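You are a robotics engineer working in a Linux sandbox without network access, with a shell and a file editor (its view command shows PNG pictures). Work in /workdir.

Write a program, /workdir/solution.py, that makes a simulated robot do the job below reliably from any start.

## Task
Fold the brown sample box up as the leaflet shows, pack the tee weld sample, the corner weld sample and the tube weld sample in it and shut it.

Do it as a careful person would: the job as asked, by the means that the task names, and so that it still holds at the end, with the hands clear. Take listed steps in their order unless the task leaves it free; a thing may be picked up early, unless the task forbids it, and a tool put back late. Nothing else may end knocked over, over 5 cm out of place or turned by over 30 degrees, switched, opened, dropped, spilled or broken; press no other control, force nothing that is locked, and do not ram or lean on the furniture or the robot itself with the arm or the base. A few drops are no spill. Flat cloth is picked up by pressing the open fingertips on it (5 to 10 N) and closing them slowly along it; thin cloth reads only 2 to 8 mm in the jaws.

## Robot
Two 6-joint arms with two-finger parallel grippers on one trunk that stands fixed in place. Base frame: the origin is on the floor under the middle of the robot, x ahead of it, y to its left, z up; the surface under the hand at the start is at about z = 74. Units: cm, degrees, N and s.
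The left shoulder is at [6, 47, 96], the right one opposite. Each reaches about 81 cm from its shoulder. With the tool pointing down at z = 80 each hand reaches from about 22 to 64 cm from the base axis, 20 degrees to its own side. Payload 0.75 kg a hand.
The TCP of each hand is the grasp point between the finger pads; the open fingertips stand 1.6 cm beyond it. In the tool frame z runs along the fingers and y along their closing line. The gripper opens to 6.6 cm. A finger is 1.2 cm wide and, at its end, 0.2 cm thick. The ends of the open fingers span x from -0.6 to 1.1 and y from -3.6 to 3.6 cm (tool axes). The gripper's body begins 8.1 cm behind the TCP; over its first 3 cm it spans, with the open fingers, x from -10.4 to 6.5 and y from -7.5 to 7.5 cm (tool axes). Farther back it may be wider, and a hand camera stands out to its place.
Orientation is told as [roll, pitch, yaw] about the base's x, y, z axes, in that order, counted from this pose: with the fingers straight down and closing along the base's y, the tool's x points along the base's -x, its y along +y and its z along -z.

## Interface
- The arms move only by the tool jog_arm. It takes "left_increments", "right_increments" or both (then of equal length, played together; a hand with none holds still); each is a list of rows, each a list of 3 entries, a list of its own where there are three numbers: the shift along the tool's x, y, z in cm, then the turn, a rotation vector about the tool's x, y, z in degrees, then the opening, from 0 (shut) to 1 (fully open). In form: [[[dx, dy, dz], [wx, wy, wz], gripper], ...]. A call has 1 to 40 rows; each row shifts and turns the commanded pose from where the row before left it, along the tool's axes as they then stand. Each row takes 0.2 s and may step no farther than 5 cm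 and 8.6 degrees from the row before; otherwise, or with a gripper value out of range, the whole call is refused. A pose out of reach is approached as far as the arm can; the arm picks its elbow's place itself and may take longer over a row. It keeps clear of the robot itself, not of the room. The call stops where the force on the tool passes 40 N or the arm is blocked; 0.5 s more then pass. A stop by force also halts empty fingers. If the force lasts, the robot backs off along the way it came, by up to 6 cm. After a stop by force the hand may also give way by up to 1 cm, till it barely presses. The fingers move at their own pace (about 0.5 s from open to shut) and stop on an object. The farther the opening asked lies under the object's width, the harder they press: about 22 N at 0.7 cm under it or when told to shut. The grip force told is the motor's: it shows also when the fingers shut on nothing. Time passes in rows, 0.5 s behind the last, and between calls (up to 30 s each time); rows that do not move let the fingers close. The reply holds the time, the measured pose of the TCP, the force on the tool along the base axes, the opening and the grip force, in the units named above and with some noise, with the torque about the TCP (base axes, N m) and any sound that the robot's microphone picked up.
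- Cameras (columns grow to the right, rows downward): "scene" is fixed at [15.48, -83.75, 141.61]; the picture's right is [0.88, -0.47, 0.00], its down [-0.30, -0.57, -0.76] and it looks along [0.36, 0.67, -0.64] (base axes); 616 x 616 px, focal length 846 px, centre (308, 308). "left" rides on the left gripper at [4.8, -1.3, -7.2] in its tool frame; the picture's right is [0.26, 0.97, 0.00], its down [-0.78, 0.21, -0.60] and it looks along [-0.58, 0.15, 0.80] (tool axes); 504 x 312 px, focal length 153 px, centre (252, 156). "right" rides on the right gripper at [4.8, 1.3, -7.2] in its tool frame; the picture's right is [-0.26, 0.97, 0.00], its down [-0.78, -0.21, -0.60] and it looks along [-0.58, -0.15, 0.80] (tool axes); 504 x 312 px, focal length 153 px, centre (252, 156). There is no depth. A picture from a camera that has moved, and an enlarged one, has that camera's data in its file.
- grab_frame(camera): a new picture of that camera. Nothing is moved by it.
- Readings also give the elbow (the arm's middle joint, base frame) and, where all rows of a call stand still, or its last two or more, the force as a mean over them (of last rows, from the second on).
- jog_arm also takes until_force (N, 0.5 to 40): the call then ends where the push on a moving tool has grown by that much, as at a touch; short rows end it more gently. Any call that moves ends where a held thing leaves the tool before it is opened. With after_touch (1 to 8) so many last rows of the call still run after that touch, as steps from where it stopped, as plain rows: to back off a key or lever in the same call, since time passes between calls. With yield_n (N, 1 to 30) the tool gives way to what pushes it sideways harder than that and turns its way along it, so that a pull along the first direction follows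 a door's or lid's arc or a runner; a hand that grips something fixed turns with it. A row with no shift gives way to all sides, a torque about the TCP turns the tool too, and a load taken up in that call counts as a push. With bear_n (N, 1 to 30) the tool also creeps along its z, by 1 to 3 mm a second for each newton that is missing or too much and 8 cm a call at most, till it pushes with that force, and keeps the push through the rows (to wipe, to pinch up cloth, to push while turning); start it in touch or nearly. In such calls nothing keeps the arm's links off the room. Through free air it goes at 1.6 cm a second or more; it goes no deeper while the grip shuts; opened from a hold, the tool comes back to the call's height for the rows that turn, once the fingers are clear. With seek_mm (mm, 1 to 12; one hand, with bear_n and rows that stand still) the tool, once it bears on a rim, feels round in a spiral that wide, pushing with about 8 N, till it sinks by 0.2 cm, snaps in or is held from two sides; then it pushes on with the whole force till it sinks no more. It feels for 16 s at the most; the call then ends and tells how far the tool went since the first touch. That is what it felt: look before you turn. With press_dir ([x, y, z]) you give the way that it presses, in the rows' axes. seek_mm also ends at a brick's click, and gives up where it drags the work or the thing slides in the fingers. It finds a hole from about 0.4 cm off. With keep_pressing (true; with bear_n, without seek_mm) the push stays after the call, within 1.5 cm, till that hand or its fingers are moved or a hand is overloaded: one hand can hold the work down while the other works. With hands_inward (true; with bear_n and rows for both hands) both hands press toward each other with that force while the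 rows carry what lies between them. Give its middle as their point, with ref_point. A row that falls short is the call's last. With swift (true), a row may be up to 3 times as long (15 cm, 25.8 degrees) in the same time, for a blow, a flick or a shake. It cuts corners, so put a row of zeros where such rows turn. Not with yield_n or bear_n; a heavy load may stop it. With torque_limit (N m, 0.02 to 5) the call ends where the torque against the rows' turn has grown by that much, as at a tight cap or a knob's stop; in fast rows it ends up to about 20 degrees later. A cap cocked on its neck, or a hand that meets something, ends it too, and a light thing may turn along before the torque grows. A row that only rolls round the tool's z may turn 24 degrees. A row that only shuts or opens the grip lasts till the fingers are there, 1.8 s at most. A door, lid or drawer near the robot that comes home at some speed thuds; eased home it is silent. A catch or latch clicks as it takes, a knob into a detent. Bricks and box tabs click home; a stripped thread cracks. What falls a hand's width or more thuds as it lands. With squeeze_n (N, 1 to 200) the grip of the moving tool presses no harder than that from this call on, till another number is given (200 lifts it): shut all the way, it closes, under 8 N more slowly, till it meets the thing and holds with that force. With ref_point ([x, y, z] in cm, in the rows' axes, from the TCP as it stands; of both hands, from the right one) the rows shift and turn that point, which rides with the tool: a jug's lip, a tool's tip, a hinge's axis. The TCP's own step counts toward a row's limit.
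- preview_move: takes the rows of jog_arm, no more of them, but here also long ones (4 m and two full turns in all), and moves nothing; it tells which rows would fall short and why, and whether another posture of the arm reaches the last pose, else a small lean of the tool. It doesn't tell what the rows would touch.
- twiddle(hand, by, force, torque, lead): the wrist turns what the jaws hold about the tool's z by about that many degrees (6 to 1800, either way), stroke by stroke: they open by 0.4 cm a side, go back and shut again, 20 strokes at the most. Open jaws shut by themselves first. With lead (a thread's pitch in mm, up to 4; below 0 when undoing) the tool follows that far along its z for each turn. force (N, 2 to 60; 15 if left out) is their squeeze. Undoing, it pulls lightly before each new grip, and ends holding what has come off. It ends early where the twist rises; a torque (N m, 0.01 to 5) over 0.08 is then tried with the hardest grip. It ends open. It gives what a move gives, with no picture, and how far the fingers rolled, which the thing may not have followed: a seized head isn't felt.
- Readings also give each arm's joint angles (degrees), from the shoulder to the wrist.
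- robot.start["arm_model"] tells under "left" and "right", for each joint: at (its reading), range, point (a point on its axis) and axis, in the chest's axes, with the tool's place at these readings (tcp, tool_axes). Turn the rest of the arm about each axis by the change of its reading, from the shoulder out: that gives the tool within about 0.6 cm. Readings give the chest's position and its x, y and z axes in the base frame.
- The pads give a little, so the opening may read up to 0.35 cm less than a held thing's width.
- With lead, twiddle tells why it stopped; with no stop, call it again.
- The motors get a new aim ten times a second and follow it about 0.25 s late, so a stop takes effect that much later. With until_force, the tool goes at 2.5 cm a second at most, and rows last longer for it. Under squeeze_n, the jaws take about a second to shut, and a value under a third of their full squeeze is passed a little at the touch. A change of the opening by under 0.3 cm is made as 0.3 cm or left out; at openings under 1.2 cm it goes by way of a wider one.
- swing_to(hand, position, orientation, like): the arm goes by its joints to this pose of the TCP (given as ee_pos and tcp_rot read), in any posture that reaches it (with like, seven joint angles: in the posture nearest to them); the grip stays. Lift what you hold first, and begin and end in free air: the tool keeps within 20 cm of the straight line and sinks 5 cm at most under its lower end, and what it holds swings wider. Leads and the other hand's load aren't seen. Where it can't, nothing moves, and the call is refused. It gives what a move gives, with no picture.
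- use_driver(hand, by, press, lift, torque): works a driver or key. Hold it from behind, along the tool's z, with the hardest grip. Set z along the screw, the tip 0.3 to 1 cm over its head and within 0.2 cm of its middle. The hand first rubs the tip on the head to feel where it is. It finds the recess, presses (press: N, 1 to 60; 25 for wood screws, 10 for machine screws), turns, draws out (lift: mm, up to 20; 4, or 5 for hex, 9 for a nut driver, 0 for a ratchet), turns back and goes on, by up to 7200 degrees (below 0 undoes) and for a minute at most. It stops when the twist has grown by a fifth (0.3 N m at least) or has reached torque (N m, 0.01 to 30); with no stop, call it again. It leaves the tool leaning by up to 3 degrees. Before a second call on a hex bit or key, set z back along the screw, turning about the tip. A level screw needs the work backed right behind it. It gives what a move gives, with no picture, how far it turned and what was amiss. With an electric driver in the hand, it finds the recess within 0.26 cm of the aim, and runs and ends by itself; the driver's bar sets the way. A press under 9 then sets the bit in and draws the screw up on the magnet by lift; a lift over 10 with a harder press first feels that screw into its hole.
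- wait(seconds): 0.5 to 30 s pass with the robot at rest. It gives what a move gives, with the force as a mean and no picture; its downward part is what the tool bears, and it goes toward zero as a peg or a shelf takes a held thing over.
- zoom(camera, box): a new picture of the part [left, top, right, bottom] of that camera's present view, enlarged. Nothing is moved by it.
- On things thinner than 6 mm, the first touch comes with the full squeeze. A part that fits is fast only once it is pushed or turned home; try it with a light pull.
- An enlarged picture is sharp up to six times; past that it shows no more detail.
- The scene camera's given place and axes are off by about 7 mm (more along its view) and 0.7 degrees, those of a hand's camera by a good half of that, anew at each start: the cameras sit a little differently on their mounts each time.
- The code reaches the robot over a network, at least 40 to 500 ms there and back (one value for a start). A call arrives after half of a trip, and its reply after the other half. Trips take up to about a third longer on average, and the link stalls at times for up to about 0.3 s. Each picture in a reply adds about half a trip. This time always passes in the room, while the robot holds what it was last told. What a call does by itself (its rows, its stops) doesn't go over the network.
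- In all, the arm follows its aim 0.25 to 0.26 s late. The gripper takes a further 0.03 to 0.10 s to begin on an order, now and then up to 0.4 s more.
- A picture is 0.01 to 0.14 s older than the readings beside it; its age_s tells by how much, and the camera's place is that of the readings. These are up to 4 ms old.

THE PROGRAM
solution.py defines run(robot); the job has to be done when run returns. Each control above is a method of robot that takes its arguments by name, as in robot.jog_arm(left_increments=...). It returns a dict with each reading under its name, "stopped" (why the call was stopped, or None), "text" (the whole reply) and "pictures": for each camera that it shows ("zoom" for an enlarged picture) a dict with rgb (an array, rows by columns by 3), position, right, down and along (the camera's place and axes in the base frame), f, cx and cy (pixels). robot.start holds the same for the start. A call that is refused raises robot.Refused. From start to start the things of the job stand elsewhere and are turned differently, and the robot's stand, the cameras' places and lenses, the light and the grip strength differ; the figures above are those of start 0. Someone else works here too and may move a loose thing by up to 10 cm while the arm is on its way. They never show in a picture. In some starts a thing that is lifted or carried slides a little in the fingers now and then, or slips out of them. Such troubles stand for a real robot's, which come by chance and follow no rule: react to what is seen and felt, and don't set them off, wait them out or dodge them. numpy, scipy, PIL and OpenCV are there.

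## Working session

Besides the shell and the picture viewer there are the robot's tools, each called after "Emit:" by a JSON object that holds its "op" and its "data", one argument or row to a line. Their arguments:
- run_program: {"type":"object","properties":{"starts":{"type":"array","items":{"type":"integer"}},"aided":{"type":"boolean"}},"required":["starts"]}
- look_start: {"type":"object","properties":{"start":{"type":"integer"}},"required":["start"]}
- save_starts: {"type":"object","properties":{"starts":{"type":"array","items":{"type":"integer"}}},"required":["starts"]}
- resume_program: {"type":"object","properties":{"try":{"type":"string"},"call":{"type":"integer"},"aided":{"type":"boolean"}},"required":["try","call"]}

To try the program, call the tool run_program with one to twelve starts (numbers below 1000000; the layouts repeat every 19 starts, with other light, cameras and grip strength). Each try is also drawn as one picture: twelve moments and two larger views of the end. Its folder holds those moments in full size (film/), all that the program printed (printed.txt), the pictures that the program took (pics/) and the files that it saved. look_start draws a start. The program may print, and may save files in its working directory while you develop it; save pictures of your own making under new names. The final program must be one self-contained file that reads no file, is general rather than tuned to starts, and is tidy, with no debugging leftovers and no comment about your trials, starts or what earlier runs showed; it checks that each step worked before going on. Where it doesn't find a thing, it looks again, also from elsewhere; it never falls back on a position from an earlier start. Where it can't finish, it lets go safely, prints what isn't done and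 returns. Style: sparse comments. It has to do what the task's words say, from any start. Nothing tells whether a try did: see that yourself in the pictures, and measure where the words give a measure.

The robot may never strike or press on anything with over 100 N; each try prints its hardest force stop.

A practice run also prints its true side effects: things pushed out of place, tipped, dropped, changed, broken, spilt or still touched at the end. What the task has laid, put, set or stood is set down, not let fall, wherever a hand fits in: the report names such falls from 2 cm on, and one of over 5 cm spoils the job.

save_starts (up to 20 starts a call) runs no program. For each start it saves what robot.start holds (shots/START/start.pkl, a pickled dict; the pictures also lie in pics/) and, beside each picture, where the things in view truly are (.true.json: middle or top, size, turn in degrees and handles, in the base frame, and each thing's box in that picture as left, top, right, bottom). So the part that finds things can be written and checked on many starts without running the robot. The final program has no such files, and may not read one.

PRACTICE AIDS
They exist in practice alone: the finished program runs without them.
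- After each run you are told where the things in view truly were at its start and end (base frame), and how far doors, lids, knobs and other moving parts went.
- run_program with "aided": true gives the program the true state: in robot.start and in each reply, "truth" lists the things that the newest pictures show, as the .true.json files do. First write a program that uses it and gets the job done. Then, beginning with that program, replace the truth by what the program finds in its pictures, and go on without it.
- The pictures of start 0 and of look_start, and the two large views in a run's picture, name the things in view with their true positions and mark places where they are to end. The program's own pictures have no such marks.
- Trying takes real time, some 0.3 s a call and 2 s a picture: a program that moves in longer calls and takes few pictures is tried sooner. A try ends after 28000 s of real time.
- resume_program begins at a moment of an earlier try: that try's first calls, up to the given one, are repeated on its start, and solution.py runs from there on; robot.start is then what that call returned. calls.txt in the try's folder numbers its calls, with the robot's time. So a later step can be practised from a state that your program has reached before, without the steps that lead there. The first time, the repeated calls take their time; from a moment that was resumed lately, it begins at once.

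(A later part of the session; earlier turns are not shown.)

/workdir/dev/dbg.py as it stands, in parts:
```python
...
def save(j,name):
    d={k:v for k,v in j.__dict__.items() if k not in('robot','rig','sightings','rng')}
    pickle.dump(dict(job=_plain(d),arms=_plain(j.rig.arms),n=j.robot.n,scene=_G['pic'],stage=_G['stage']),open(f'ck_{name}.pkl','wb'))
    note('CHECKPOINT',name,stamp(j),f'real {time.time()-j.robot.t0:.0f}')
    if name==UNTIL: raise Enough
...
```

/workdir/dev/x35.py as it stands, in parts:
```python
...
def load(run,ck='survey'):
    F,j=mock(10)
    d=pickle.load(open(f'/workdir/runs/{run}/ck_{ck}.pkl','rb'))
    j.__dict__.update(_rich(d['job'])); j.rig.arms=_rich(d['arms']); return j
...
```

```bash
cd /workdir && for d in runs/112_*; do echo "$d printed: $(wc -c < $d/printed.txt) pics: $(ls $d/pics/*.png | wc -l)"; done; ls runs/112_start1000; ls runs/112_start1000/film; ls runs/112_start1000/pics | tail -24; tail -45 runs/112_start1000/calls.txt | cut -c1-150; cat dev/mont.py
```

```text
runs/112_start1000 printed: 0 pics: 213
runs/112_start1001 printed: 0 pics: 225
runs/112_start1002 printed: 0 pics: 225
runs/112_start1003 printed: 0 pics: 233
runs/112_start1004 printed: 0 pics: 230
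runs/112_start1005 printed: 0 pics: 216
runs/112_start1006 printed: 0 pics: 232
runs/112_start1007 printed: 0 pics: 269
runs/112_start1008 printed: 0 pics: 237
runs/112_start1009 printed: 0 pics: 220
runs/112_start1010 printed: 0 pics: 213
runs/112_start1011 printed: 0 pics: 240
calls.txt
film
film.png
pics
printed.txt
solution.py
00_0s.png
01_110s.png
02_181s.png
03_348s.png
04_473s.png
05_532s.png
06_613s.png
07_673s.png
08_713s.png
09_737s.png
10_797s.png
11_884s.png
464_right.json
464_right.png
466_right.json
466_right.png
475_right.json
475_right.png
477_left.json
477_left.png
478_right.json
478_right.png
479_scene.json
479_scene.png
485_left.json
485_left.png
486_right.json
486_right.png
487_scene.json
487_scene.png
495_left.json
495_left.png
496_right.json
496_right.png
497_scene.json
497_scene.png
430 789.3 s jog_arm
431 790.4 s jog_arm
432 793.0 s jog_arm
433 794.4 s jog_arm
434 794.7 s grab_frame
435 796.0 s grab_frame
436 796.4 s grab_frame
437 796.7 s grab_frame
438 803.7 s jog_arm
439 804.1 s grab_frame
440 807.0 s jog_arm
441 807.2 s grab_frame
442 811.5 s jog_arm
443 813.0 s jog_arm
444 814.3 s jog_arm
445 819.4 s jog_arm
446 821.0 s jog_arm
447 822.1 s jog_arm
448 824.6 s jog_arm
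449 826.1 s jog_arm
450 826.3 s grab_frame
451 830.9 s jog_arm
452 831.1 s grab_frame
453 831.5 s grab_frame
454 831.9 s grab_frame
455 834.1 s jog_arm
456 842.9 s jog_arm
457 846.4 s jog_arm
458 847.7 s jog_arm
459 851.1 s jog_arm
460 851.3 s grab_frame
461 851.6 s grab_frame
462 852.0 s grab_frame
463 856.7 s jog_arm
464 860.4 s jog_arm
465 862.7 s jog_arm
466 865.3 s jog_arm
467 867.6 s jog_arm
468 870.8 s jog_arm
469 876.5 s wait
470 876.7 s grab_frame
471 877.1 s grab_frame
472 877.4 s grab_frame
473 880.7 s jog_arm
474 883.7 s jog_arm
import sys,glob
from PIL import Image,ImageDraw
# usage: mont.py cols width files...
cols=int(sys.argv[1]); w=int(sys.argv[2]); fs=sys.argv[3:]
ims=[Image.open(f).convert('RGB') for f in fs]
ims=[i.resize((w,int(i.height*w/i.width)),Image.LANCZOS) for i in ims]
rows=[ims[i:i+cols] for i in range(0,len(ims),cols)]
H=[max(i.height for i in r) for r in rows]
W=Image.new('RGB',(cols*w,sum(H))); d=ImageDraw.Draw(W); k=0
for j,r in enumerate(rows):
    for i,im in enumerate(r):
        W.paste(im,(i*w,sum(H[:j]))); d.text((i*w+3,sum(H[:j])+2),fs[k].split('/')[-1][:-4],fill=(255,255,0)); k+=1
W.save('/tmp/m.png')
```

```bash
cd /workdir && cat > dev/ends.py <<'EOF'
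import sys,glob,json,numpy as np
from PIL import Image,ImageDraw
run=sys.argv[1]; ds=sorted(glob.glob(f'/workdir/runs/{run}_*'))
def crop(f,P,half,size):
    c=json.load(open(f[:-4]+'.json')); c=c.get('camera',c) if not 'position' in c else c
    A=np.array([c['right'],c['down'],c['along']]); d=A@(np.array(P)-c['position']); u=c['cx']+c['f']*d[0]/d[2]; v=c['cy']+c['f']*d[1]/d[2]; s=half*c['f']/d[2]
    return Image.open(f).convert('RGB').crop((int(u-s),int(v-s),int(u+s),int(v+s))).resize((size,size),Image.LANCZOS)
S=250; W=Image.new('RGB',(6*S,S*((len(ds)+2)//3))); D=ImageDraw.Draw(W)
for i,d in enumerate(ds):
    sc=sorted(glob.glob(d+'/pics/*_scene.png'),key=lambda f:int(f.split('/')[-1].split('_')[0]))
    n=int(sc[-3].split('/')[-1].split('_')[0])
    hands=[f for f in sorted(glob.glob(d+'/pics/*.png'),key=lambda f:int(f.split('/')[-1].split('_')[0])) if 'scene' not in f and int(f.split('/')[-1].split('_')[0])<n-2]
    im=Image.open(hands[-1]).convert('RGB'); a=im.crop((96,0,408,312)).resize((S,S),Image.LANCZOS)
    b=crop(sc[-1],(35,-1,76),15,S)
    x,y=(i%3)*2*S,(i//3)*S; W.paste(a,(x,y)); W.paste(b,(x+S,y)); D.text((x+3,y+2),d.split('start')[-1],fill=(255,255,0))
W.save('/tmp/m.png')
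EOF
python3 dev/ends.py 112 || cat runs/112_start1000/pics/497_scene.json
```

```text
(no output)
```

View /tmp/m.png

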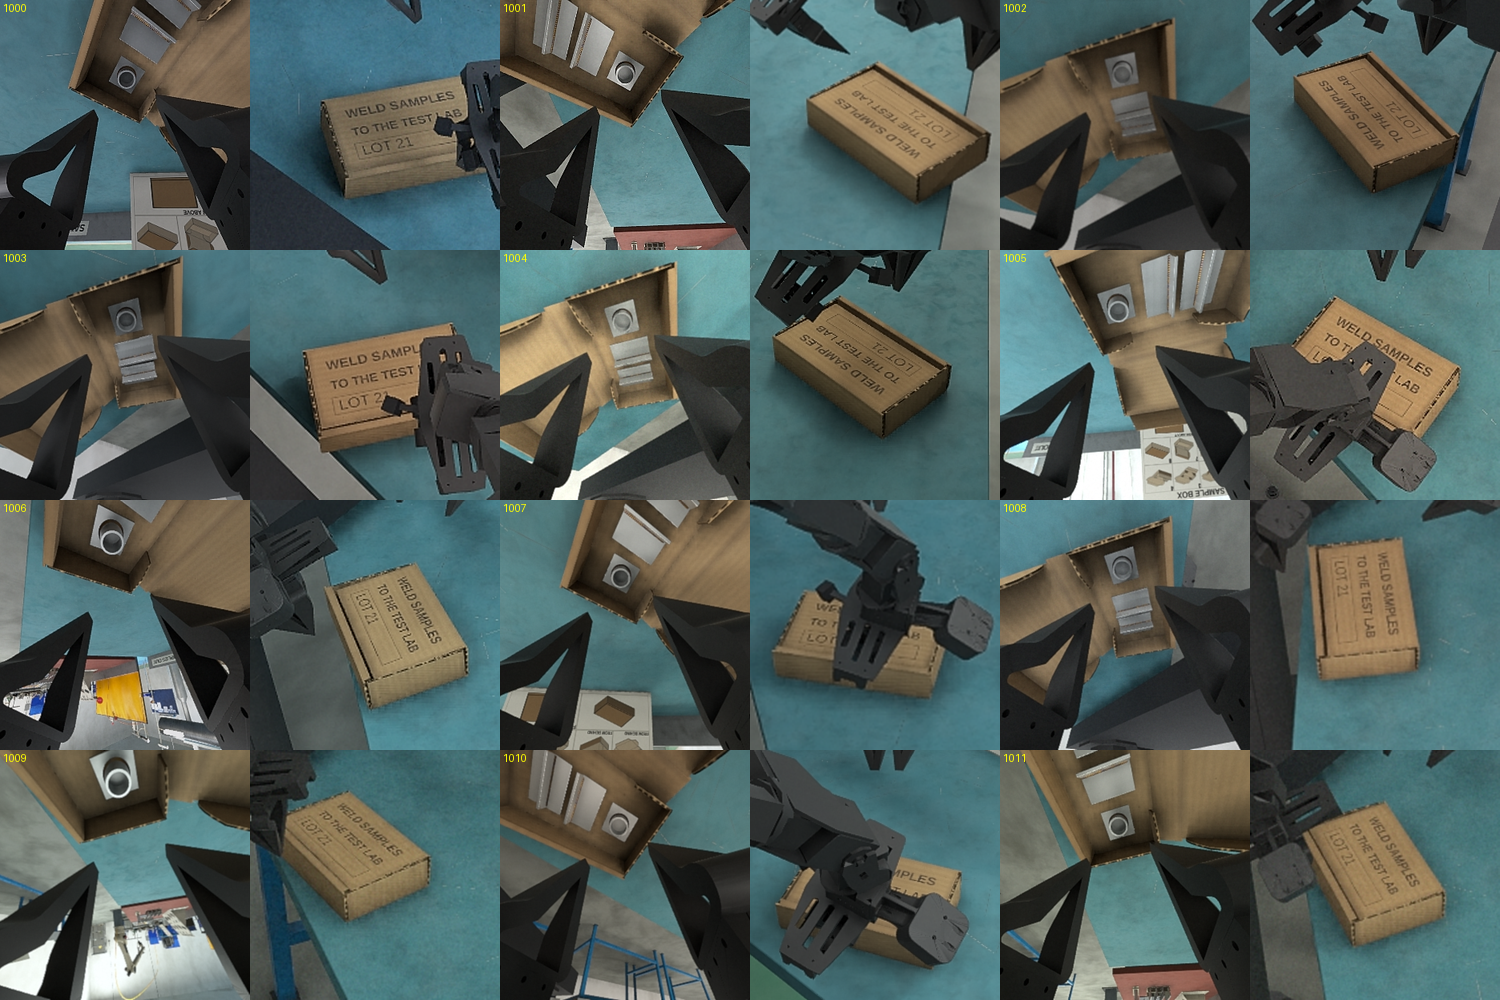

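```bash
cd /workdir && cat > dev/inside.py <<'EOF'
import sys,glob,json,numpy as np
from PIL import Image,ImageDraw
ds=[d for a in sys.argv[1:] for d in sorted(glob.glob(f'/workdir/runs/{a}*'))]
num=lambda f:int(f.split('/')[-1].split('_')[0])
P=np.array([34.5,-1.5,75])
def cam(f):
    c=json.load(open(f[:-4]+'.json')); A=np.array([c['right'],c['down'],c['along']]); d=A@(P-c['position'])
    return c['cx']+c['f']*d[0]/d[2],c['cy']+c['f']*d[1]/d[2],c['f']/d[2]
S=250; W=Image.new('RGB',(6*S,S*((len(ds)+1)//2))); D=ImageDraw.Draw(W)
for i,d in enumerate(ds):
    fs=sorted(glob.glob(d+'/pics/*.png'),key=num); sc=[f for f in fs if 'scene' in f]; k=fs.index(sc[-3])
    for j,f in enumerate(fs[k-2:k+1]):
        u,v,s=cam(f); s=abs(s)*14
        W.paste(Image.open(f).convert('RGB').crop((int(u-s),int(v-s),int(u+s),int(v+s))).resize((S,S),Image.LANCZOS),(((i%2)*3+j)*S,(i//2)*S))
    D.text(((i%2)*3*S+3,(i//2)*S+2),d.split('start')[-1],fill=(255,255,0))
W.save('/tmp/m.png')
EOF
python3 dev/inside.py 112_start1000 112_start1006 112_start1007 112_start1009 112_start1011 112_start1002
```

```text
(no output)
```

View /tmp/m.png

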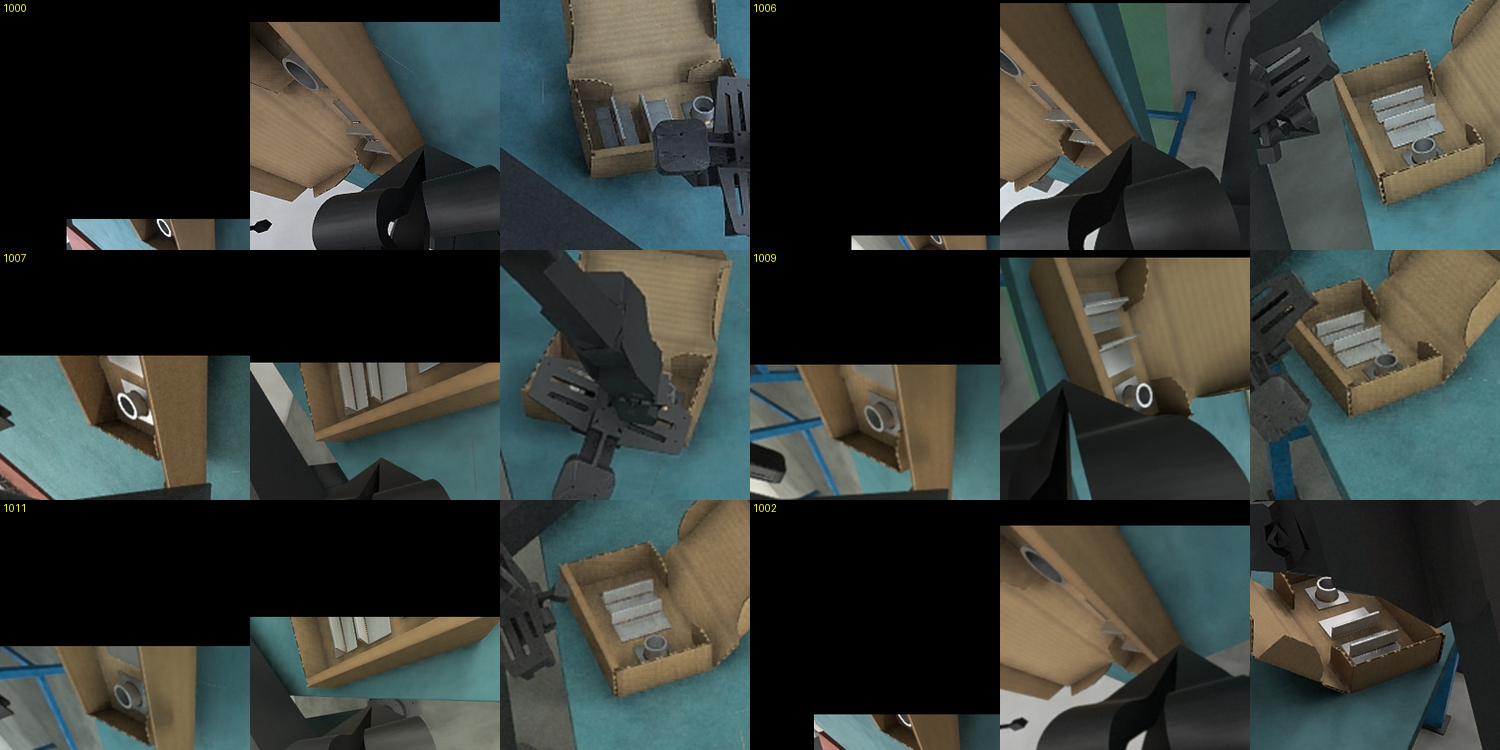

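Emit:
{"op": "run_program", "data": {
  "starts": [1012,1013,1014,1015,1016,1017,1018,1019,1020,1021,1026,1036]
}}

```text
start 1012: the program ran to its end; ended at 736 s after 433 calls; force stops 0; side effects: none; picture: runs/113_start1012/film.png
truly, at the start (base frame, cm): brown sample box middle [47.7, 6.0, 74.1], turned -35.0 degrees; tee weld sample middle [26.9, 12.7, 75.0], turned -14.0 degrees; brown sample box inside top [47.8, 6.1, 74.3], turned -35.0 degrees; corner weld sample middle [32.5, 22.8, 75.0], turned 52.0 degrees; tube weld sample middle [54.0, -20.4, 75.0], turned -80.0 degrees; brown sample box left back ear middle [42.9, 18.5, 74.1], turned to 0.0 degrees (shut 90.0, open 0.0); brown sample box left side middle [38.6, 12.4, 74.1], turned to 0.0 degrees (shut 90.0, open 0.0); brown sample box left lid wing middle [48.0, 24.1, 74.1], turned to 0.0 degrees (shut 90.0, open 0.0); brown sample box left front ear middle [34.2, 6.0, 74.1], turned to -0.0 degrees (shut 90.0, open 0.0); brown sample box inner wall middle [40.8, -4.0, 74.1], turned to 0.0 degrees (shut 90.0, open 0.0); brown sample box wall top middle [42.1, -2.1, 74.1], turned to -0.0 degrees (shut 90.0, open 0.0); brown sample box back wall middle [52.1, 12.3, 74.1], turned to -0.0 degrees (shut 90.0, open 0.0); brown sample box front wall middle [43.4, -0.3, 74.1], turned to -0.0 degrees (shut 90.0, open 0.0); brown sample box lid middle [56.1, 18.1, 74.1], turned to -0.0 degrees (shut 90.0, open 0.0); brown sample box right front ear middle [52.4, -6.7, 74.1], turned to -0.0 degrees (shut 90.0, open 0.0); brown sample box lid flap middle [59.9, 23.6, 74.1], turned to 0.0 degrees (shut 90.0, open 0.0)
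truly, at the end (base frame, cm): brown sample box inside top [34.7, -3.3, 74.3], turned -38.0 degrees; brown sample box wall top middle [31.3, -7.7, 78.1], turned to 80.9 degrees (shut 90.0, open 0.0); brown sample box front wall middle [31.1, -7.9, 76.1], turned to 89.3 degrees (shut 90.0, open 0.0); brown sample box inner wall middle [31.6, -7.4, 76.2], turned to 98.0 degrees (shut 90.0, open 0.0); brown sample box lid flap middle [31.8, -7.0, 75.9], turned to 84.5 degrees (shut 90.0, open 0.0); brown sample box right side middle [41.8, -9.0, 76.1], turned to 90.3 degrees (shut 90.0, open 0.0); brown sample box lid middle [35.0, -2.9, 77.7], turned to 95.2 degrees (shut 90.0, open 0.0); brown sample box left side middle [27.4, 2.1, 76.1], turned to 91.8 degrees (shut 90.0, open 0.0); brown sample box back wall middle [38.1, 1.1, 76.1], turned to 88.5 degrees (shut 90.0, open 0.0); sample box leaflet middle [70.8, 33.1, 87.3], turned -47.0 degrees
truly, parts that move: brown sample box left back ear turns from 90 (shut) to 0 (open) degrees: 0 at the start, -69.9 to 172 on the way, 101.5 at the end; brown sample box left side turns from 90 (shut) to 0 (open) degrees: 0 at the start, 0 to 158.3 on the way, 91.8 at the end; brown sample box left lid wing turns from 90 (shut) to 0 (open) degrees: 0 at the start, 0 to 171.1 on the way, 97.1 at the end; brown sample box left front ear turns from 90 (shut) to 0 (open) degrees: -0 at the start, -69.9 to 165.8 on the way, 89.5 at the end; brown sample box inner wall turns from 90 (shut) to 0 (open) degrees: 0 at the start, 0 to 110.4 on the way, 98 at the end; brown sample box wall top turns from 90 (shut) to 0 (open) degrees: -0 at the start, -0 to 98.5 on the way, 80.9 at the end; brown sample box back wall turns from 90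 (shut) to 0 (open) degrees: -0 at the start, -1.4 to 91.2 on the way, 88.5 at the end; brown sample box front wall turns from 90 (shut) to 0 (open) degrees: -0 at the start, -0 to 91.3 on the way, 89.3 at the end

start 1013: the program ran to its end; ended at 865 s after 451 calls; force stops 0; side effects: none; picture: runs/113_start1013/film.png
truly, at the start (base frame, cm): brown sample box middle [38.4, 4.3, 74.1], turned -46.0 degrees; tee weld sample middle [28.0, 19.1, 75.0], turned 24.0 degrees; brown sample box inside top [38.5, 4.4, 74.3], turned -46.0 degrees; corner weld sample middle [24.0, 27.9, 75.0], turned 164.0 degrees; tube weld sample middle [53.9, -16.9, 75.0], turned 83.0 degrees; brown sample box right front ear middle [40.5, -9.1, 74.1], turned to -0.0 degrees (shut 90.0, open 0.0); brown sample box inner wall middle [29.7, -4.2, 74.1], turned to 0.0 degrees (shut 90.0, open 0.0); brown sample box wall top middle [31.3, -2.6, 74.1], turned to -0.0 degrees (shut 90.0, open 0.0); brown sample box front wall middle [32.9, -1.0, 74.1], turned to -0.0 degrees (shut 90.0, open 0.0); brown sample box right side middle [46.1, -3.8, 74.1], turned to 0.0 degrees (shut 90.0, open 0.0); brown sample box left front ear middle [25.1, 6.9, 74.1], turned to -0.0 degrees (shut 90.0, open 0.0); brown sample box right back ear middle [51.5, 1.5, 74.1], turned to 0.0 degrees (shut 90.0, open 0.0); brown sample box back wall middle [43.9, 9.5, 74.1], turned to -0.0 degrees (shut 90.0, open 0.0); brown sample box left side middle [30.7, 12.3, 74.1], turned to 0.0 degrees (shut 90.0, open 0.0); brown sample box left back ear middle [36.2, 17.5, 74.1], turned to 0.0 degrees (shut 90.0, open 0.0); brown sample box left lid wing middle [42.2, 21.9, 74.1],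 turned to 0.0 degrees (shut 90.0, open 0.0)
truly, at the end (base frame, cm): brown sample box inside top [34.9, -2.4, 74.3], turned -32.0 degrees; brown sample box wall top middle [32.0, -7.1, 78.1], turned to 80.8 degrees (shut 90.0, open 0.0); brown sample box front wall middle [31.8, -7.4, 76.1], turned to 89.3 degrees (shut 90.0, open 0.0); brown sample box inner wall middle [32.2, -6.8, 76.2], turned to 98.0 degrees (shut 90.0, open 0.0); brown sample box lid flap middle [32.4, -6.4, 75.9], turned to 82.8 degrees (shut 90.0, open 0.0); brown sample box right side middle [42.6, -7.4, 76.1], turned to 90.0 degrees (shut 90.0, open 0.0); brown sample box right lid wing middle [42.4, -6.6, 76.3], turned to 96.5 degrees (shut 90.0, open 0.0); brown sample box left side middle [27.1, 2.3, 76.1], turned to 91.8 degrees (shut 90.0, open 0.0); brown sample box lid middle [35.2, -2.0, 77.7], turned to 96.6 degrees (shut 90.0, open 0.0); brown sample box back wall middle [37.9, 2.3, 76.1], turned to 87.1 degrees (shut 90.0, open 0.0)
truly, parts that move: brown sample box right front ear turns from 90 (shut) to 0 (open) degrees: -0 at the start, -46.7 to 164.6 on the way, 89.5 at the end; brown sample box inner wall turns from 90 (shut) to 0 (open) degrees: 0 at the start, 0 to 110 on the way, 98 at the end; brown sample box wall top turns from 90 (shut) to 0 (open) degrees: -0 at the start, -0 to 98.6 on the way, 80.8 at the end; brown sample box front wall turns from 90 (shut) to 0 (open) degrees: -0 at the start, -0.1 to 91.5 on the way, 89.3 at the end; brown sample box right side turns from 90 (shut) to 0 (open) degrees: 0 at the start, -0.1 to 151.4 on the way, 90 at the end; brown sample box left front ear turns from 90 (shut) to 0 (open) degrees: -0 at the start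, -70.8 to 168.8 on the way, 89.5 at the end; brown sample box right back ear turns from 90 (shut) to 0 (open) degrees: 0 at the start, -46.7 to 172 on the way, 100 at the end; brown sample box back wall turns from 90 (shut) to 0 (open) degrees: -0 at the start, -1.3 to 91.1 on the way, 87.1 at the end

start 1014: the program ran to its end; ended at 845 s after 522 calls; force stops 0; side effects: none; picture: runs/113_start1014/film.png
truly, at the start (base frame, cm): brown sample box middle [38.4, -0.5, 74.1], turned -80.0 degrees; tee weld sample middle [34.2, 21.3, 75.0], turned 0.0 degrees; brown sample box inside top [38.6, -0.5, 74.3], turned -80.0 degrees; corner weld sample middle [62.2, 21.0, 75.0], turned -143.0 degrees; tube weld sample middle [40.5, -18.0, 75.0], turned -156.0 degrees; brown sample box left side middle [36.4, 10.4, 74.1], turned to 0.0 degrees (shut 90.0, open 0.0); brown sample box left back ear middle [43.8, 11.8, 74.1], turned to 0.0 degrees (shut 90.0, open 0.0); brown sample box left front ear middle [28.8, 9.0, 74.1], turned to -0.0 degrees (shut 90.0, open 0.0); brown sample box inner wall middle [26.5, -2.7, 74.1], turned to -0.0 degrees (shut 90.0, open 0.0); brown sample box wall top middle [28.7, -2.3, 74.1], turned to -0.0 degrees (shut 90.0, open 0.0); brown sample box front wall middle [30.9, -1.9, 74.1], turned to -0.0 degrees (shut 90.0, open 0.0); brown sample box right front ear middle [32.8, -12.8, 74.1], turned to -0.0 degrees (shut 90.0, open 0.0); brown sample box left lid wing middle [51.3, 12.2, 74.1], turned to 0.0 degrees (shut 90.0, open 0.0); brown sample box right side middle [40.5, -11.4, 74.1], turned to 0.0 degrees (shut 90.0, open 0.0); brown sample box back wall middle [45.9, 0.9, 74.1], turned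 to -0.0 degrees (shut 90.0, open 0.0); brown sample box lid middle [52.9, 2.2, 74.1], turned to -0.0 degrees (shut 90.0, open 0.0)
truly, at the end (base frame, cm): brown sample box inside top [33.8, -2.4, 74.3], turned -31.0 degrees; brown sample box wall top middle [31.0, -7.1, 78.1], turned to 79.8 degrees (shut 90.0, open 0.0); brown sample box front wall middle [30.9, -7.4, 76.1], turned to 89.3 degrees (shut 90.0, open 0.0); brown sample box inner wall middle [31.2, -6.8, 76.3], turned to 99.0 degrees (shut 90.0, open 0.0); brown sample box right side middle [41.6, -7.2, 76.1], turned to 89.8 degrees (shut 90.0, open 0.0); brown sample box lid middle [34.1, -1.9, 77.7], turned to 96.4 degrees (shut 90.0, open 0.0); brown sample box left side middle [25.9, 2.1, 76.1], turned to 91.3 degrees (shut 90.0, open 0.0); brown sample box back wall middle [36.7, 2.4, 76.1], turned to 87.1 degrees (shut 90.0, open 0.0)
truly, parts that move: brown sample box left side turns from 90 (shut) to 0 (open) degrees: 0 at the start, 0 to 157.6 on the way, 91.3 at the end; brown sample box left back ear turns from 90 (shut) to 0 (open) degrees: 0 at the start, -69.1 to 172.1 on the way, 92.1 at the end; brown sample box left front ear turns from 90 (shut) to 0 (open) degrees: -0 at the start, -69.2 to 161.3 on the way, 89.5 at the end; brown sample box inner wall turns from 90 (shut) to 0 (open) degrees: -0 at the start, -0 to 110.2 on the way, 99 at the end; brown sample box wall top turns from 90 (shut) to 0 (open) degrees: -0 at the start, -0 to 98.7 on the way, 79.8 at the end; brown sample box front wall turns from 90 (shut) to 0 (open) degrees: -0 at the start, -0.2 to 91.6 on the way, 89.3 at the end; brown sample box right front ear turns from 90 (shut) to 0 (open) degrees: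 -0 at the start, -20.9 to 167.4 on the way, 89.5 at the end; brown sample box left lid wing turns from 90 (shut) to 0 (open) degrees: 0 at the start, 0 to 171.3 on the way, 96.9 at the end

start 1015: the program ran to its end; ended at 1076 s after 570 calls; force stops 0; side effects: none; picture: runs/113_start1015/film.png
truly, at the start (base frame, cm): brown sample box middle [36.2, -3.8, 74.1], turned -35.0 degrees; tee weld sample middle [39.6, 24.8, 75.0], turned -35.0 degrees; brown sample box inside top [36.3, -3.6, 74.3], turned -35.0 degrees; corner weld sample middle [23.7, 20.0, 75.0], turned 99.0 degrees; tube weld sample middle [62.7, -18.0, 75.0], turned 59.0 degrees; brown sample box wall top middle [30.4, -11.8, 74.1], turned to -0.0 degrees (shut 90.0, open 0.0); brown sample box front wall middle [31.7, -10.0, 74.1], turned to -0.0 degrees (shut 90.0, open 0.0); brown sample box inner wall middle [29.1, -13.7, 74.1], turned to -0.0 degrees (shut 90.0, open 0.0); brown sample box left lid wing middle [36.6, 14.3, 74.1], turned to 0.0 degrees (shut 90.0, open 0.0); brown sample box right front ear middle [40.7, -16.5, 74.1], turned to -0.0 degrees (shut 90.0, open 0.0); brown sample box left back ear middle [31.5, 8.8, 74.1], turned to 0.0 degrees (shut 90.0, open 0.0); brown sample box lid flap middle [48.6, 13.7, 74.1], turned to 0.0 degrees (shut 90.0, open 0.0); brown sample box right side middle [45.2, -10.2, 74.1], turned to 0.0 degrees (shut 90.0, open 0.0); brown sample box lid middle [44.7, 8.2, 74.1], turned to -0.0 degrees (shut 90.0, open 0.0); brown sample box left front ear middle [22.6, -3.7, 74.1], turned to -0.0 degrees (shut 90.0, open 0.0); brown sample box back wall middle [40.6, 2.5, 74.1], turned to -0.0 degrees (shut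 90.0, open 0.0)
truly, at the end (base frame, cm): brown sample box inside top [36.1, -2.3, 74.3], turned -37.0 degrees; brown sample box wall top middle [32.7, -6.7, 78.1], turned to 78.7 degrees (shut 90.0, open 0.0); brown sample box front wall middle [32.5, -7.0, 76.1], turned to 89.4 degrees (shut 90.0, open 0.0); brown sample box inner wall middle [33.0, -6.4, 76.3], turned to 100.0 degrees (shut 90.0, open 0.0); brown sample box lid flap middle [33.2, -6.1, 76.1], turned to 84.9 degrees (shut 90.0, open 0.0); brown sample box right side middle [43.3, -8.0, 76.1], turned to 89.9 degrees (shut 90.0, open 0.0); brown sample box right lid wing middle [43.0, -7.2, 76.4], turned to 97.4 degrees (shut 90.0, open 0.0); brown sample box left side middle [28.7, 3.1, 76.1], turned to 91.4 degrees (shut 90.0, open 0.0); brown sample box lid middle [36.4, -1.9, 77.8], turned to 94.7 degrees (shut 90.0, open 0.0); brown sample box back wall middle [39.5, 2.1, 76.1], turned to 87.5 degrees (shut 90.0, open 0.0); sample box leaflet middle [68.1, 24.0, 87.3], turned -33.0 degrees
truly, parts that move: brown sample box wall top turns from 90 (shut) to 0 (open) degrees: -0 at the start, -0 to 98.4 on the way, 78.7 at the end; brown sample box front wall turns from 90 (shut) to 0 (open) degrees: -0 at the start, -0.3 to 91.6 on the way, 89.4 at the end; brown sample box inner wall turns from 90 (shut) to 0 (open) degrees: -0 at the start, -0 to 109.8 on the way, 100 at the end; brown sample box left lid wing turns from 90 (shut) to 0 (open) degrees: 0 at the start, 0 to 172 on the way, 98.1 at the end; brown sample box right front ear turns from 90 (shut) to 0 (open) degrees: -0 at the start, -51.4 to 165.9 on the way, 89.5 at the end; brown sample box left back ear turns from 90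 (shut) to 0 (open) degrees: 0 at the start, -72.7 to 172 on the way, 102.2 at the end; brown sample box lid flap turns from 90 (shut) to 0 (open) degrees: 0 at the start, 0 to 118.8 on the way, 84.9 at the end; brown sample box right side turns from 90 (shut) to 0 (open) degrees: 0 at the start, -0.1 to 152.1 on the way, 89.9 at the end

start 1016: the program ran to its end; ended at 926 s after 551 calls; force stops 0; side effects: none; picture: runs/113_start1016/film.png
truly, at the start (base frame, cm): brown sample box middle [44.8, -20.1, 74.1], turned 95.0 degrees; tee weld sample middle [27.0, -5.0, 75.0], turned 18.0 degrees; brown sample box inside top [44.6, -20.1, 74.3], turned 95.0 degrees; corner weld sample middle [36.0, 11.4, 75.0], turned -135.0 degrees; tube weld sample middle [27.6, -45.2, 75.0], turned -143.0 degrees; brown sample box right lid wing middle [29.0, -11.3, 74.1], turned to 0.0 degrees (shut 90.0, open 0.0); brown sample box right back ear middle [36.3, -9.7, 74.1], turned to 0.0 degrees (shut 90.0, open 0.0); brown sample box right side middle [43.9, -9.1, 74.1], turned to 0.0 degrees (shut 90.0, open 0.0); brown sample box lid middle [30.1, -21.4, 74.1], turned to -0.0 degrees (shut 90.0, open 0.0); brown sample box back wall middle [37.2, -20.8, 74.1], turned to -0.0 degrees (shut 90.0, open 0.0); brown sample box left back ear middle [38.2, -31.8, 74.1], turned to 0.0 degrees (shut 90.0, open 0.0); brown sample box lid flap middle [23.5, -21.9, 74.1], turned to 0.0 degrees (shut 90.0, open 0.0); brown sample box left lid wing middle [30.7, -31.5, 74.1], turned to 0.0 degrees (shut 90.0, open 0.0); brown sample box right front ear middle [51.6, -8.4, 74.1], turned to -0.0 degrees (shut 90.0, open 0.0); brown sample box left side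 middle [45.7, -31.2, 74.1], turned to 0.0 degrees (shut 90.0, open 0.0); brown sample box left front ear middle [53.4, -30.5, 74.1], turned to -0.0 degrees (shut 90.0, open 0.0)
truly, at the end (base frame, cm): brown sample box inside top [36.2, -3.3, 74.3], turned -39.0 degrees; brown sample box wall top middle [32.7, -7.6, 78.1], turned to 78.8 degrees (shut 90.0, open 0.0); brown sample box front wall middle [32.5, -7.8, 76.1], turned to 89.4 degrees (shut 90.0, open 0.0); brown sample box inner wall middle [33.0, -7.3, 76.3], turned to 99.9 degrees (shut 90.0, open 0.0); brown sample box lid flap middle [33.3, -6.9, 75.9], turned to 83.1 degrees (shut 90.0, open 0.0); brown sample box right side middle [43.2, -9.2, 76.1], turned to 89.9 degrees (shut 90.0, open 0.0); brown sample box lid middle [36.5, -2.9, 77.7], turned to 96.3 degrees (shut 90.0, open 0.0); brown sample box left lid wing middle [29.8, 2.4, 76.3], turned to 97.5 degrees (shut 90.0, open 0.0); brown sample box left side middle [29.1, 2.3, 76.1], turned to 91.7 degrees (shut 90.0, open 0.0); brown sample box back wall middle [39.7, 1.1, 76.1], turned to 87.2 degrees (shut 90.0, open 0.0)
truly, parts that move: brown sample box right lid wing turns from 90 (shut) to 0 (open) degrees: 0 at the start, 0 to 172 on the way, 97.9 at the end; brown sample box right back ear turns from 90 (shut) to 0 (open) degrees: 0 at the start, -27.9 to 172.1 on the way, 99 at the end; brown sample box right side turns from 90 (shut) to 0 (open) degrees: 0 at the start, 0 to 146.3 on the way, 89.9 at the end; brown sample box lid turns from 90 (shut) to 0 (open) degrees: -0 at the start, -4.4 to 96.3 on the way, 96.3 at the end; brown sample box back wall turns from 90 (shut) to 0 (open) degrees: -0 at the start, -1.5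 to 91.1 on the way, 87.2 at the end; brown sample box left back ear turns from 90 (shut) to 0 (open) degrees: 0 at the start, -68 to 172 on the way, 100 at the end; brown sample box lid flap turns from 90 (shut) to 0 (open) degrees: 0 at the start, 0 to 117.6 on the way, 83.1 at the end; brown sample box left lid wing turns from 90 (shut) to 0 (open) degrees: 0 at the start, 0 to 172 on the way, 97.5 at the end

start 1017: the program ran to its end; ended at 773 s after 440 calls; force stops 0; side effects: none; picture: runs/113_start1017/film.png
truly, at the start (base frame, cm): brown sample box middle [40.6, 12.9, 74.1], turned -64.0 degrees; tee weld sample middle [35.9, 34.5, 75.0], turned 124.0 degrees; brown sample box inside top [40.7, 13.0, 74.3], turned -64.0 degrees; corner weld sample middle [24.6, 31.6, 75.0], turned -96.0 degrees; tube weld sample middle [52.8, -5.5, 75.0], turned -95.0 degrees; brown sample box inner wall middle [29.6, 7.6, 74.1], turned to 0.0 degrees (shut 90.0, open 0.0); brown sample box wall top middle [31.6, 8.6, 74.1], turned to -0.0 degrees (shut 90.0, open 0.0); brown sample box front wall middle [33.7, 9.6, 74.1], turned to -0.0 degrees (shut 90.0, open 0.0); brown sample box right front ear middle [38.4, -0.5, 74.1], turned to -0.0 degrees (shut 90.0, open 0.0); brown sample box left front ear middle [28.8, 19.5, 74.1], turned to -0.0 degrees (shut 90.0, open 0.0); brown sample box right side middle [45.4, 2.9, 74.1], turned to 0.0 degrees (shut 90.0, open 0.0); brown sample box left side middle [35.7, 22.9, 74.1], turned to 0.0 degrees (shut 90.0, open 0.0); brown sample box left back ear middle [42.5, 26.2, 74.1], turned to 0.0 degrees (shut 90.0, open 0.0); brown sample box back wall middle [47.4, 16.2, 74.1], turned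 to -0.0 degrees (shut 90.0, open 0.0); brown sample box right back ear middle [52.2, 6.2, 74.1], turned to 0.0 degrees (shut 90.0, open 0.0); brown sample box left lid wing middle [49.7, 28.5, 74.1], turned to 0.0 degrees (shut 90.0, open 0.0)
truly, at the end (base frame, cm): brown sample box inside top [36.3, 1.5, 74.3], turned -43.0 degrees; brown sample box left side middle [29.6, 7.6, 76.1], turned to 91.8 degrees (shut 90.0, open 0.0); brown sample box back wall middle [40.1, 5.6, 76.1], turned to 87.1 degrees (shut 90.0, open 0.0); brown sample box wall top middle [32.5, -2.5, 78.1], turned to 79.1 degrees (shut 90.0, open 0.0); brown sample box lid middle [36.7, 1.9, 77.7], turned to 96.6 degrees (shut 90.0, open 0.0); brown sample box front wall middle [32.3, -2.8, 76.1], turned to 89.4 degrees (shut 90.0, open 0.0); brown sample box inner wall middle [32.8, -2.3, 76.3], turned to 99.7 degrees (shut 90.0, open 0.0); brown sample box lid flap middle [33.1, -1.9, 75.9], turned to 82.8 degrees (shut 90.0, open 0.0); brown sample box right side middle [42.8, -4.9, 76.1], turned to 91.1 degrees (shut 90.0, open 0.0); sample box leaflet middle [62.1, 42.7, 87.3], turned -39.0 degrees
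truly, parts that move: brown sample box inner wall turns from 90 (shut) to 0 (open) degrees: 0 at the start, 0 to 111 on the way, 99.7 at the end; brown sample box wall top turns from 90 (shut) to 0 (open) degrees: -0 at the start, -0 to 99.1 on the way, 79.1 at the end; brown sample box front wall turns from 90 (shut) to 0 (open) degrees: -0 at the start, -0.2 to 91.2 on the way, 89.4 at the end; brown sample box right front ear turns from 90 (shut) to 0 (open) degrees: -0 at the start, -64.4 to 166.9 on the way, 89.5 at the end; brown sample box left front ear turns from 90 (shut) to 0 (open) degrees: -0 at the start, -71 to 164.2 on the way, 89.5 at the end; brown sample box right side turns from 90 (shut) to 0 (open) degrees: 0 at the start, -0.3 to 157.1 on the way, 91.1 at the end; brown sample box left side turns from 90 (shut) to 0 (open) degrees: 0 at the start, 0 to 158.5 on the way, 91.8 at the end; brown sample box left back ear turns from 90 (shut) to 0 (open) degrees: 0 at the start, -71 to 172 on the way, 98.3 at the end

start 1018: the program ran to its end; ended at 1037 s after 506 calls; force stops 1, the hardest at 40 N; side effects: none; picture: runs/113_start1018/film.png
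truly, at the start (base frame, cm): brown sample box middle [37.8, 10.4, 74.1], turned -56.0 degrees; tee weld sample middle [35.7, 30.4, 75.0], turned 58.0 degrees; brown sample box inside top [38.0, 10.4, 74.3], turned -56.0 degrees; corner weld sample middle [25.5, 32.5, 75.0], turned -79.0 degrees; tube weld sample middle [52.6, -7.5, 75.0], turned 123.0 degrees; brown sample box inner wall middle [27.7, 3.6, 74.1], turned to 0.0 degrees (shut 90.0, open 0.0); brown sample box wall top middle [29.6, 4.8, 74.1], turned to -0.0 degrees (shut 90.0, open 0.0); brown sample box front wall middle [31.5, 6.1, 74.1], turned to -0.0 degrees (shut 90.0, open 0.0); brown sample box right front ear middle [37.6, -3.2, 74.1], turned to -0.0 degrees (shut 90.0, open 0.0); brown sample box left front ear middle [25.2, 15.3, 74.1], turned to -0.0 degrees (shut 90.0, open 0.0); brown sample box right side middle [44.0, 1.1, 74.1], turned to 0.0 degrees (shut 90.0, open 0.0); brown sample box left side middle [31.7, 19.6, 74.1], turned to 0.0 degrees (shut 90.0, open 0.0); brown sample box back wall middle [44.2, 14.6, 74.1], turned to -0.0 degrees (shut 90.0, open 0.0); brown sample box right back ear middle [50.3, 5.3, 74.1], turned to 0.0 degrees (shut 90.0, open 0.0); brown sample box left back ear middle [38.0, 23.8, 74.1], turned to 0.0 degrees (shut 90.0, open 0.0); brown sample box lid middle [50.1, 18.5, 74.1], turned to -0.0 degrees (shut 90.0, open 0.0)
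truly, at the end (base frame, cm): brown sample box inside top [32.8, -1.1, 74.3], turned -41.0 degrees; brown sample box wall top middle [29.1, -5.2, 78.1], turned to 80.6 degrees (shut 90.0, open 0.0); brown sample box front wall middle [28.9, -5.4, 76.1], turned to 89.3 degrees (shut 90.0, open 0.0); brown sample box left lid wing middle [26.6, 4.9, 76.3], turned to 96.4 degrees (shut 90.0, open 0.0); brown sample box inner wall middle [29.4, -4.9, 76.2], turned to 98.2 degrees (shut 90.0, open 0.0); brown sample box left side middle [25.8, 4.8, 76.1], turned to 91.7 degrees (shut 90.0, open 0.0); brown sample box right side middle [39.5, -7.2, 76.1], turned to 91.8 degrees (shut 90.0, open 0.0); brown sample box lid flap middle [29.7, -4.6, 75.9], turned to 82.8 degrees (shut 90.0, open 0.0); brown sample box back wall middle [36.5, 3.1, 76.1], turned to 87.1 degrees (shut 90.0, open 0.0); brown sample box lid middle [33.1, -0.7, 77.7], turned to 96.6 degrees (shut 90.0, open 0.0); sample box leaflet middle [69.9, 34.8, 87.3], turned -38.0 degrees
truly, parts that move: brown sample box inner wall turns from 90 (shut) to 0 (open) degrees: 0 at the start, 0 to 111.2 on the way, 98.2 at the end; brown sample box wall top turns from 90 (shut) to 0 (open) degrees: -0 at the start, -0.1 to 98.7 on the way, 80.6 at the end; brown sample box front wall turns from 90 (shut) to 0 (open) degrees: -0 at the start, -0 to 91.5 on the way, 89.3 at the end; brown sample box right front ear turns from 90 (shut) to 0 (open) degrees: -0 at the start, -69.9 to 165.7 on the way, 89.5 at the end; brown sample box left front ear turns from 90 (shut) to 0 (open) degrees: -0 at the start, -71.6 to 166.4 on the way, 89.5 at the end; brown sample box right side turns from 90 (shut) to 0 (open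) degrees: 0 at the start, 0 to 157.5 on the way, 91.8 at the end; brown sample box left side turns from 90 (shut) to 0 (open) degrees: 0 at the start, 0 to 158.5 on the way, 91.7 at the end; brown sample box back wall turns from 90 (shut) to 0 (open) degrees: -0 at the start, -0.4 to 91 on the way, 87.1 at the end

start 1019: the program ran to its end; ended at 903 s after 516 calls; force stops 0; side effects: none; picture: runs/113_start1019/film.png
truly, at the start (base frame, cm): brown sample box middle [46.5, -2.7, 74.1], turned 75.0 degrees; tee weld sample middle [27.7, 23.3, 75.0], turned -3.0 degrees; brown sample box inside top [46.3, -2.7, 74.3], turned 75.0 degrees; corner weld sample middle [43.9, 33.5, 75.0], turned -1.0 degrees; tube weld sample middle [29.0, -13.8, 75.0], turned 9.0 degrees; brown sample box left lid wing middle [29.4, -8.6, 74.1], turned to 0.0 degrees (shut 90.0, open 0.0); brown sample box lid middle [32.2, 1.1, 74.1], turned to -0.0 degrees (shut 90.0, open 0.0); brown sample box lid flap middle [25.8, 2.8, 74.1], turned to 0.0 degrees (shut 90.0, open 0.0); brown sample box left back ear middle [36.3, -11.5, 74.1], turned to 0.0 degrees (shut 90.0, open 0.0); brown sample box back wall middle [39.1, -0.7, 74.1], turned to -0.0 degrees (shut 90.0, open 0.0); brown sample box right lid wing middle [34.6, 10.9, 74.1], turned to 0.0 degrees (shut 90.0, open 0.0); brown sample box left side middle [43.6, -13.4, 74.1], turned to 0.0 degrees (shut 90.0, open 0.0); brown sample box right back ear middle [42.0, 10.0, 74.1], turned to 0.0 degrees (shut 90.0, open 0.0); brown sample box right side middle [49.3, 8.1, 74.1], turned to 0.0 degrees (shut 90.0, open 0.0); brown sample box left front ear middle [51.1, -15.4, 74.1], turned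 to -0.0 degrees (shut 90.0, open 0.0); brown sample box front wall middle [53.8, -4.6, 74.1], turned to -0.0 degrees (shut 90.0, open 0.0)
truly, at the end (base frame, cm): brown sample box inside top [35.7, -2.9, 74.3], turned -39.0 degrees; brown sample box wall top middle [32.3, -7.2, 78.1], turned to 79.8 degrees (shut 90.0, open 0.0); brown sample box front wall middle [32.1, -7.4, 76.1], turned to 89.3 degrees (shut 90.0, open 0.0); brown sample box inner wall middle [32.5, -6.9, 76.3], turned to 99.0 degrees (shut 90.0, open 0.0); brown sample box right side middle [42.8, -8.7, 76.1], turned to 89.8 degrees (shut 90.0, open 0.0); brown sample box left side middle [28.5, 2.7, 76.1], turned to 91.4 degrees (shut 90.0, open 0.0); brown sample box lid middle [36.1, -2.5, 77.8], turned to 95.6 degrees (shut 90.0, open 0.0); brown sample box back wall middle [39.2, 1.5, 76.1], turned to 87.4 degrees (shut 90.0, open 0.0)
truly, parts that move: brown sample box left lid wing turns from 90 (shut) to 0 (open) degrees: 0 at the start, 0 to 169.7 on the way, 96.5 at the end; brown sample box lid turns from 90 (shut) to 0 (open) degrees: -0 at the start, -3.4 to 95.6 on the way, 95.6 at the end; brown sample box lid flap turns from 90 (shut) to 0 (open) degrees: 0 at the start, 0 to 116.3 on the way, 83.9 at the end; brown sample box left back ear turns from 90 (shut) to 0 (open) degrees: 0 at the start, -69.4 to 172 on the way, 99.9 at the end; brown sample box back wall turns from 90 (shut) to 0 (open) degrees: -0 at the start, -0.2 to 91.1 on the way, 87.4 at the end; brown sample box right lid wing turns from 90 (shut) to 0 (open) degrees: 0 at the start, 0 to 169.4 on the way, 96.5 at the end; brown sample box left side turns from 90 (shut) to 0 (open) degrees: 0 at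 the start, 0 to 158 on the way, 91.4 at the end; brown sample box right back ear turns from 90 (shut) to 0 (open) degrees: 0 at the start, -26.5 to 172 on the way, 99.2 at the end

start 1020: the program ran to its end; ended at 944 s after 561 calls; force stops 0; side effects: none; picture: runs/113_start1020/film.png
truly, at the start (base frame, cm): brown sample box middle [37.6, -10.2, 74.1], turned -102.0 degrees; tee weld sample middle [37.4, 15.7, 75.0], turned -55.0 degrees; brown sample box inside top [37.8, -10.3, 74.3], turned -102.0 degrees; corner weld sample middle [51.5, 9.7, 75.0], turned 161.0 degrees; tube weld sample middle [38.7, -29.1, 75.0], turned -5.0 degrees; brown sample box right side middle [35.2, -21.1, 74.1], turned to 0.0 degrees (shut 90.0, open 0.0); brown sample box right back ear middle [42.6, -22.7, 74.1], turned to 0.0 degrees (shut 90.0, open 0.0); brown sample box right front ear middle [27.7, -19.4, 74.1], turned to -0.0 degrees (shut 90.0, open 0.0); brown sample box back wall middle [45.1, -11.9, 74.1], turned to -0.0 degrees (shut 90.0, open 0.0); brown sample box front wall middle [30.2, -8.6, 74.1], turned to -0.0 degrees (shut 90.0, open 0.0); brown sample box right lid wing middle [50.1, -23.3, 74.1], turned to 0.0 degrees (shut 90.0, open 0.0); brown sample box wall top middle [27.9, -8.1, 74.1], turned to -0.0 degrees (shut 90.0, open 0.0); brown sample box inner wall middle [25.7, -7.7, 74.1], turned to -0.0 degrees (shut 90.0, open 0.0); brown sample box lid middle [52.0, -13.4, 74.1], turned to -0.0 degrees (shut 90.0, open 0.0); brown sample box left side middle [40.0, 0.6, 74.1], turned to 0.0 degrees (shut 90.0, open 0.0); brown sample box left front ear middle [32.4, 2.2, 74.1], turned to -0.0 degrees (shut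 90.0, open 0.0)
truly, at the end (base frame, cm): brown sample box inside top [32.6, 1.3, 74.3], turned -36.0 degrees; brown sample box left side middle [25.2, 6.6, 76.1], turned to 91.6 degrees (shut 90.0, open 0.0); brown sample box back wall middle [35.9, 5.8, 76.1], turned to 87.0 degrees (shut 90.0, open 0.0); brown sample box wall top middle [29.3, -3.1, 78.1], turned to 80.3 degrees (shut 90.0, open 0.0); brown sample box front wall middle [29.1, -3.4, 76.1], turned to 89.3 degrees (shut 90.0, open 0.0); brown sample box lid middle [32.9, 1.8, 78.0], turned to 94.0 degrees (shut 90.0, open 0.0); brown sample box inner wall middle [29.5, -2.8, 76.3], turned to 98.5 degrees (shut 90.0, open 0.0); brown sample box right side middle [39.8, -4.2, 76.1], turned to 90.2 degrees (shut 90.0, open 0.0)
truly, parts that move: brown sample box right side turns from 90 (shut) to 0 (open) degrees: 0 at the start, -0.1 to 155 on the way, 90.2 at the end; brown sample box right back ear turns from 90 (shut) to 0 (open) degrees: 0 at the start, -62.7 to 172 on the way, 100.9 at the end; brown sample box right front ear turns from 90 (shut) to 0 (open) degrees: -0 at the start, -62.8 to 164.7 on the way, 89.5 at the end; brown sample box back wall turns from 90 (shut) to 0 (open) degrees: -0 at the start, -1.4 to 91.2 on the way, 87 at the end; brown sample box front wall turns from 90 (shut) to 0 (open) degrees: -0 at the start, -0.3 to 91.4 on the way, 89.3 at the end; brown sample box right lid wing turns from 90 (shut) to 0 (open) degrees: 0 at the start, 0 to 172 on the way, 98.1 at the end; brown sample box wall top turns from 90 (shut) to 0 (open) degrees: -0 at the start, -0.1 to 98.4 on the way, 80.3 at the end; brown sample box inner wall turns from 90 (shut) to 0 (open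) degrees: -0 at the start, -0 to 110 on the way, 98.5 at the end

start 1021: the program ran to its end; ended at 1012 s after 557 calls; force stops 0; side effects: none; picture: runs/113_start1021/film.png
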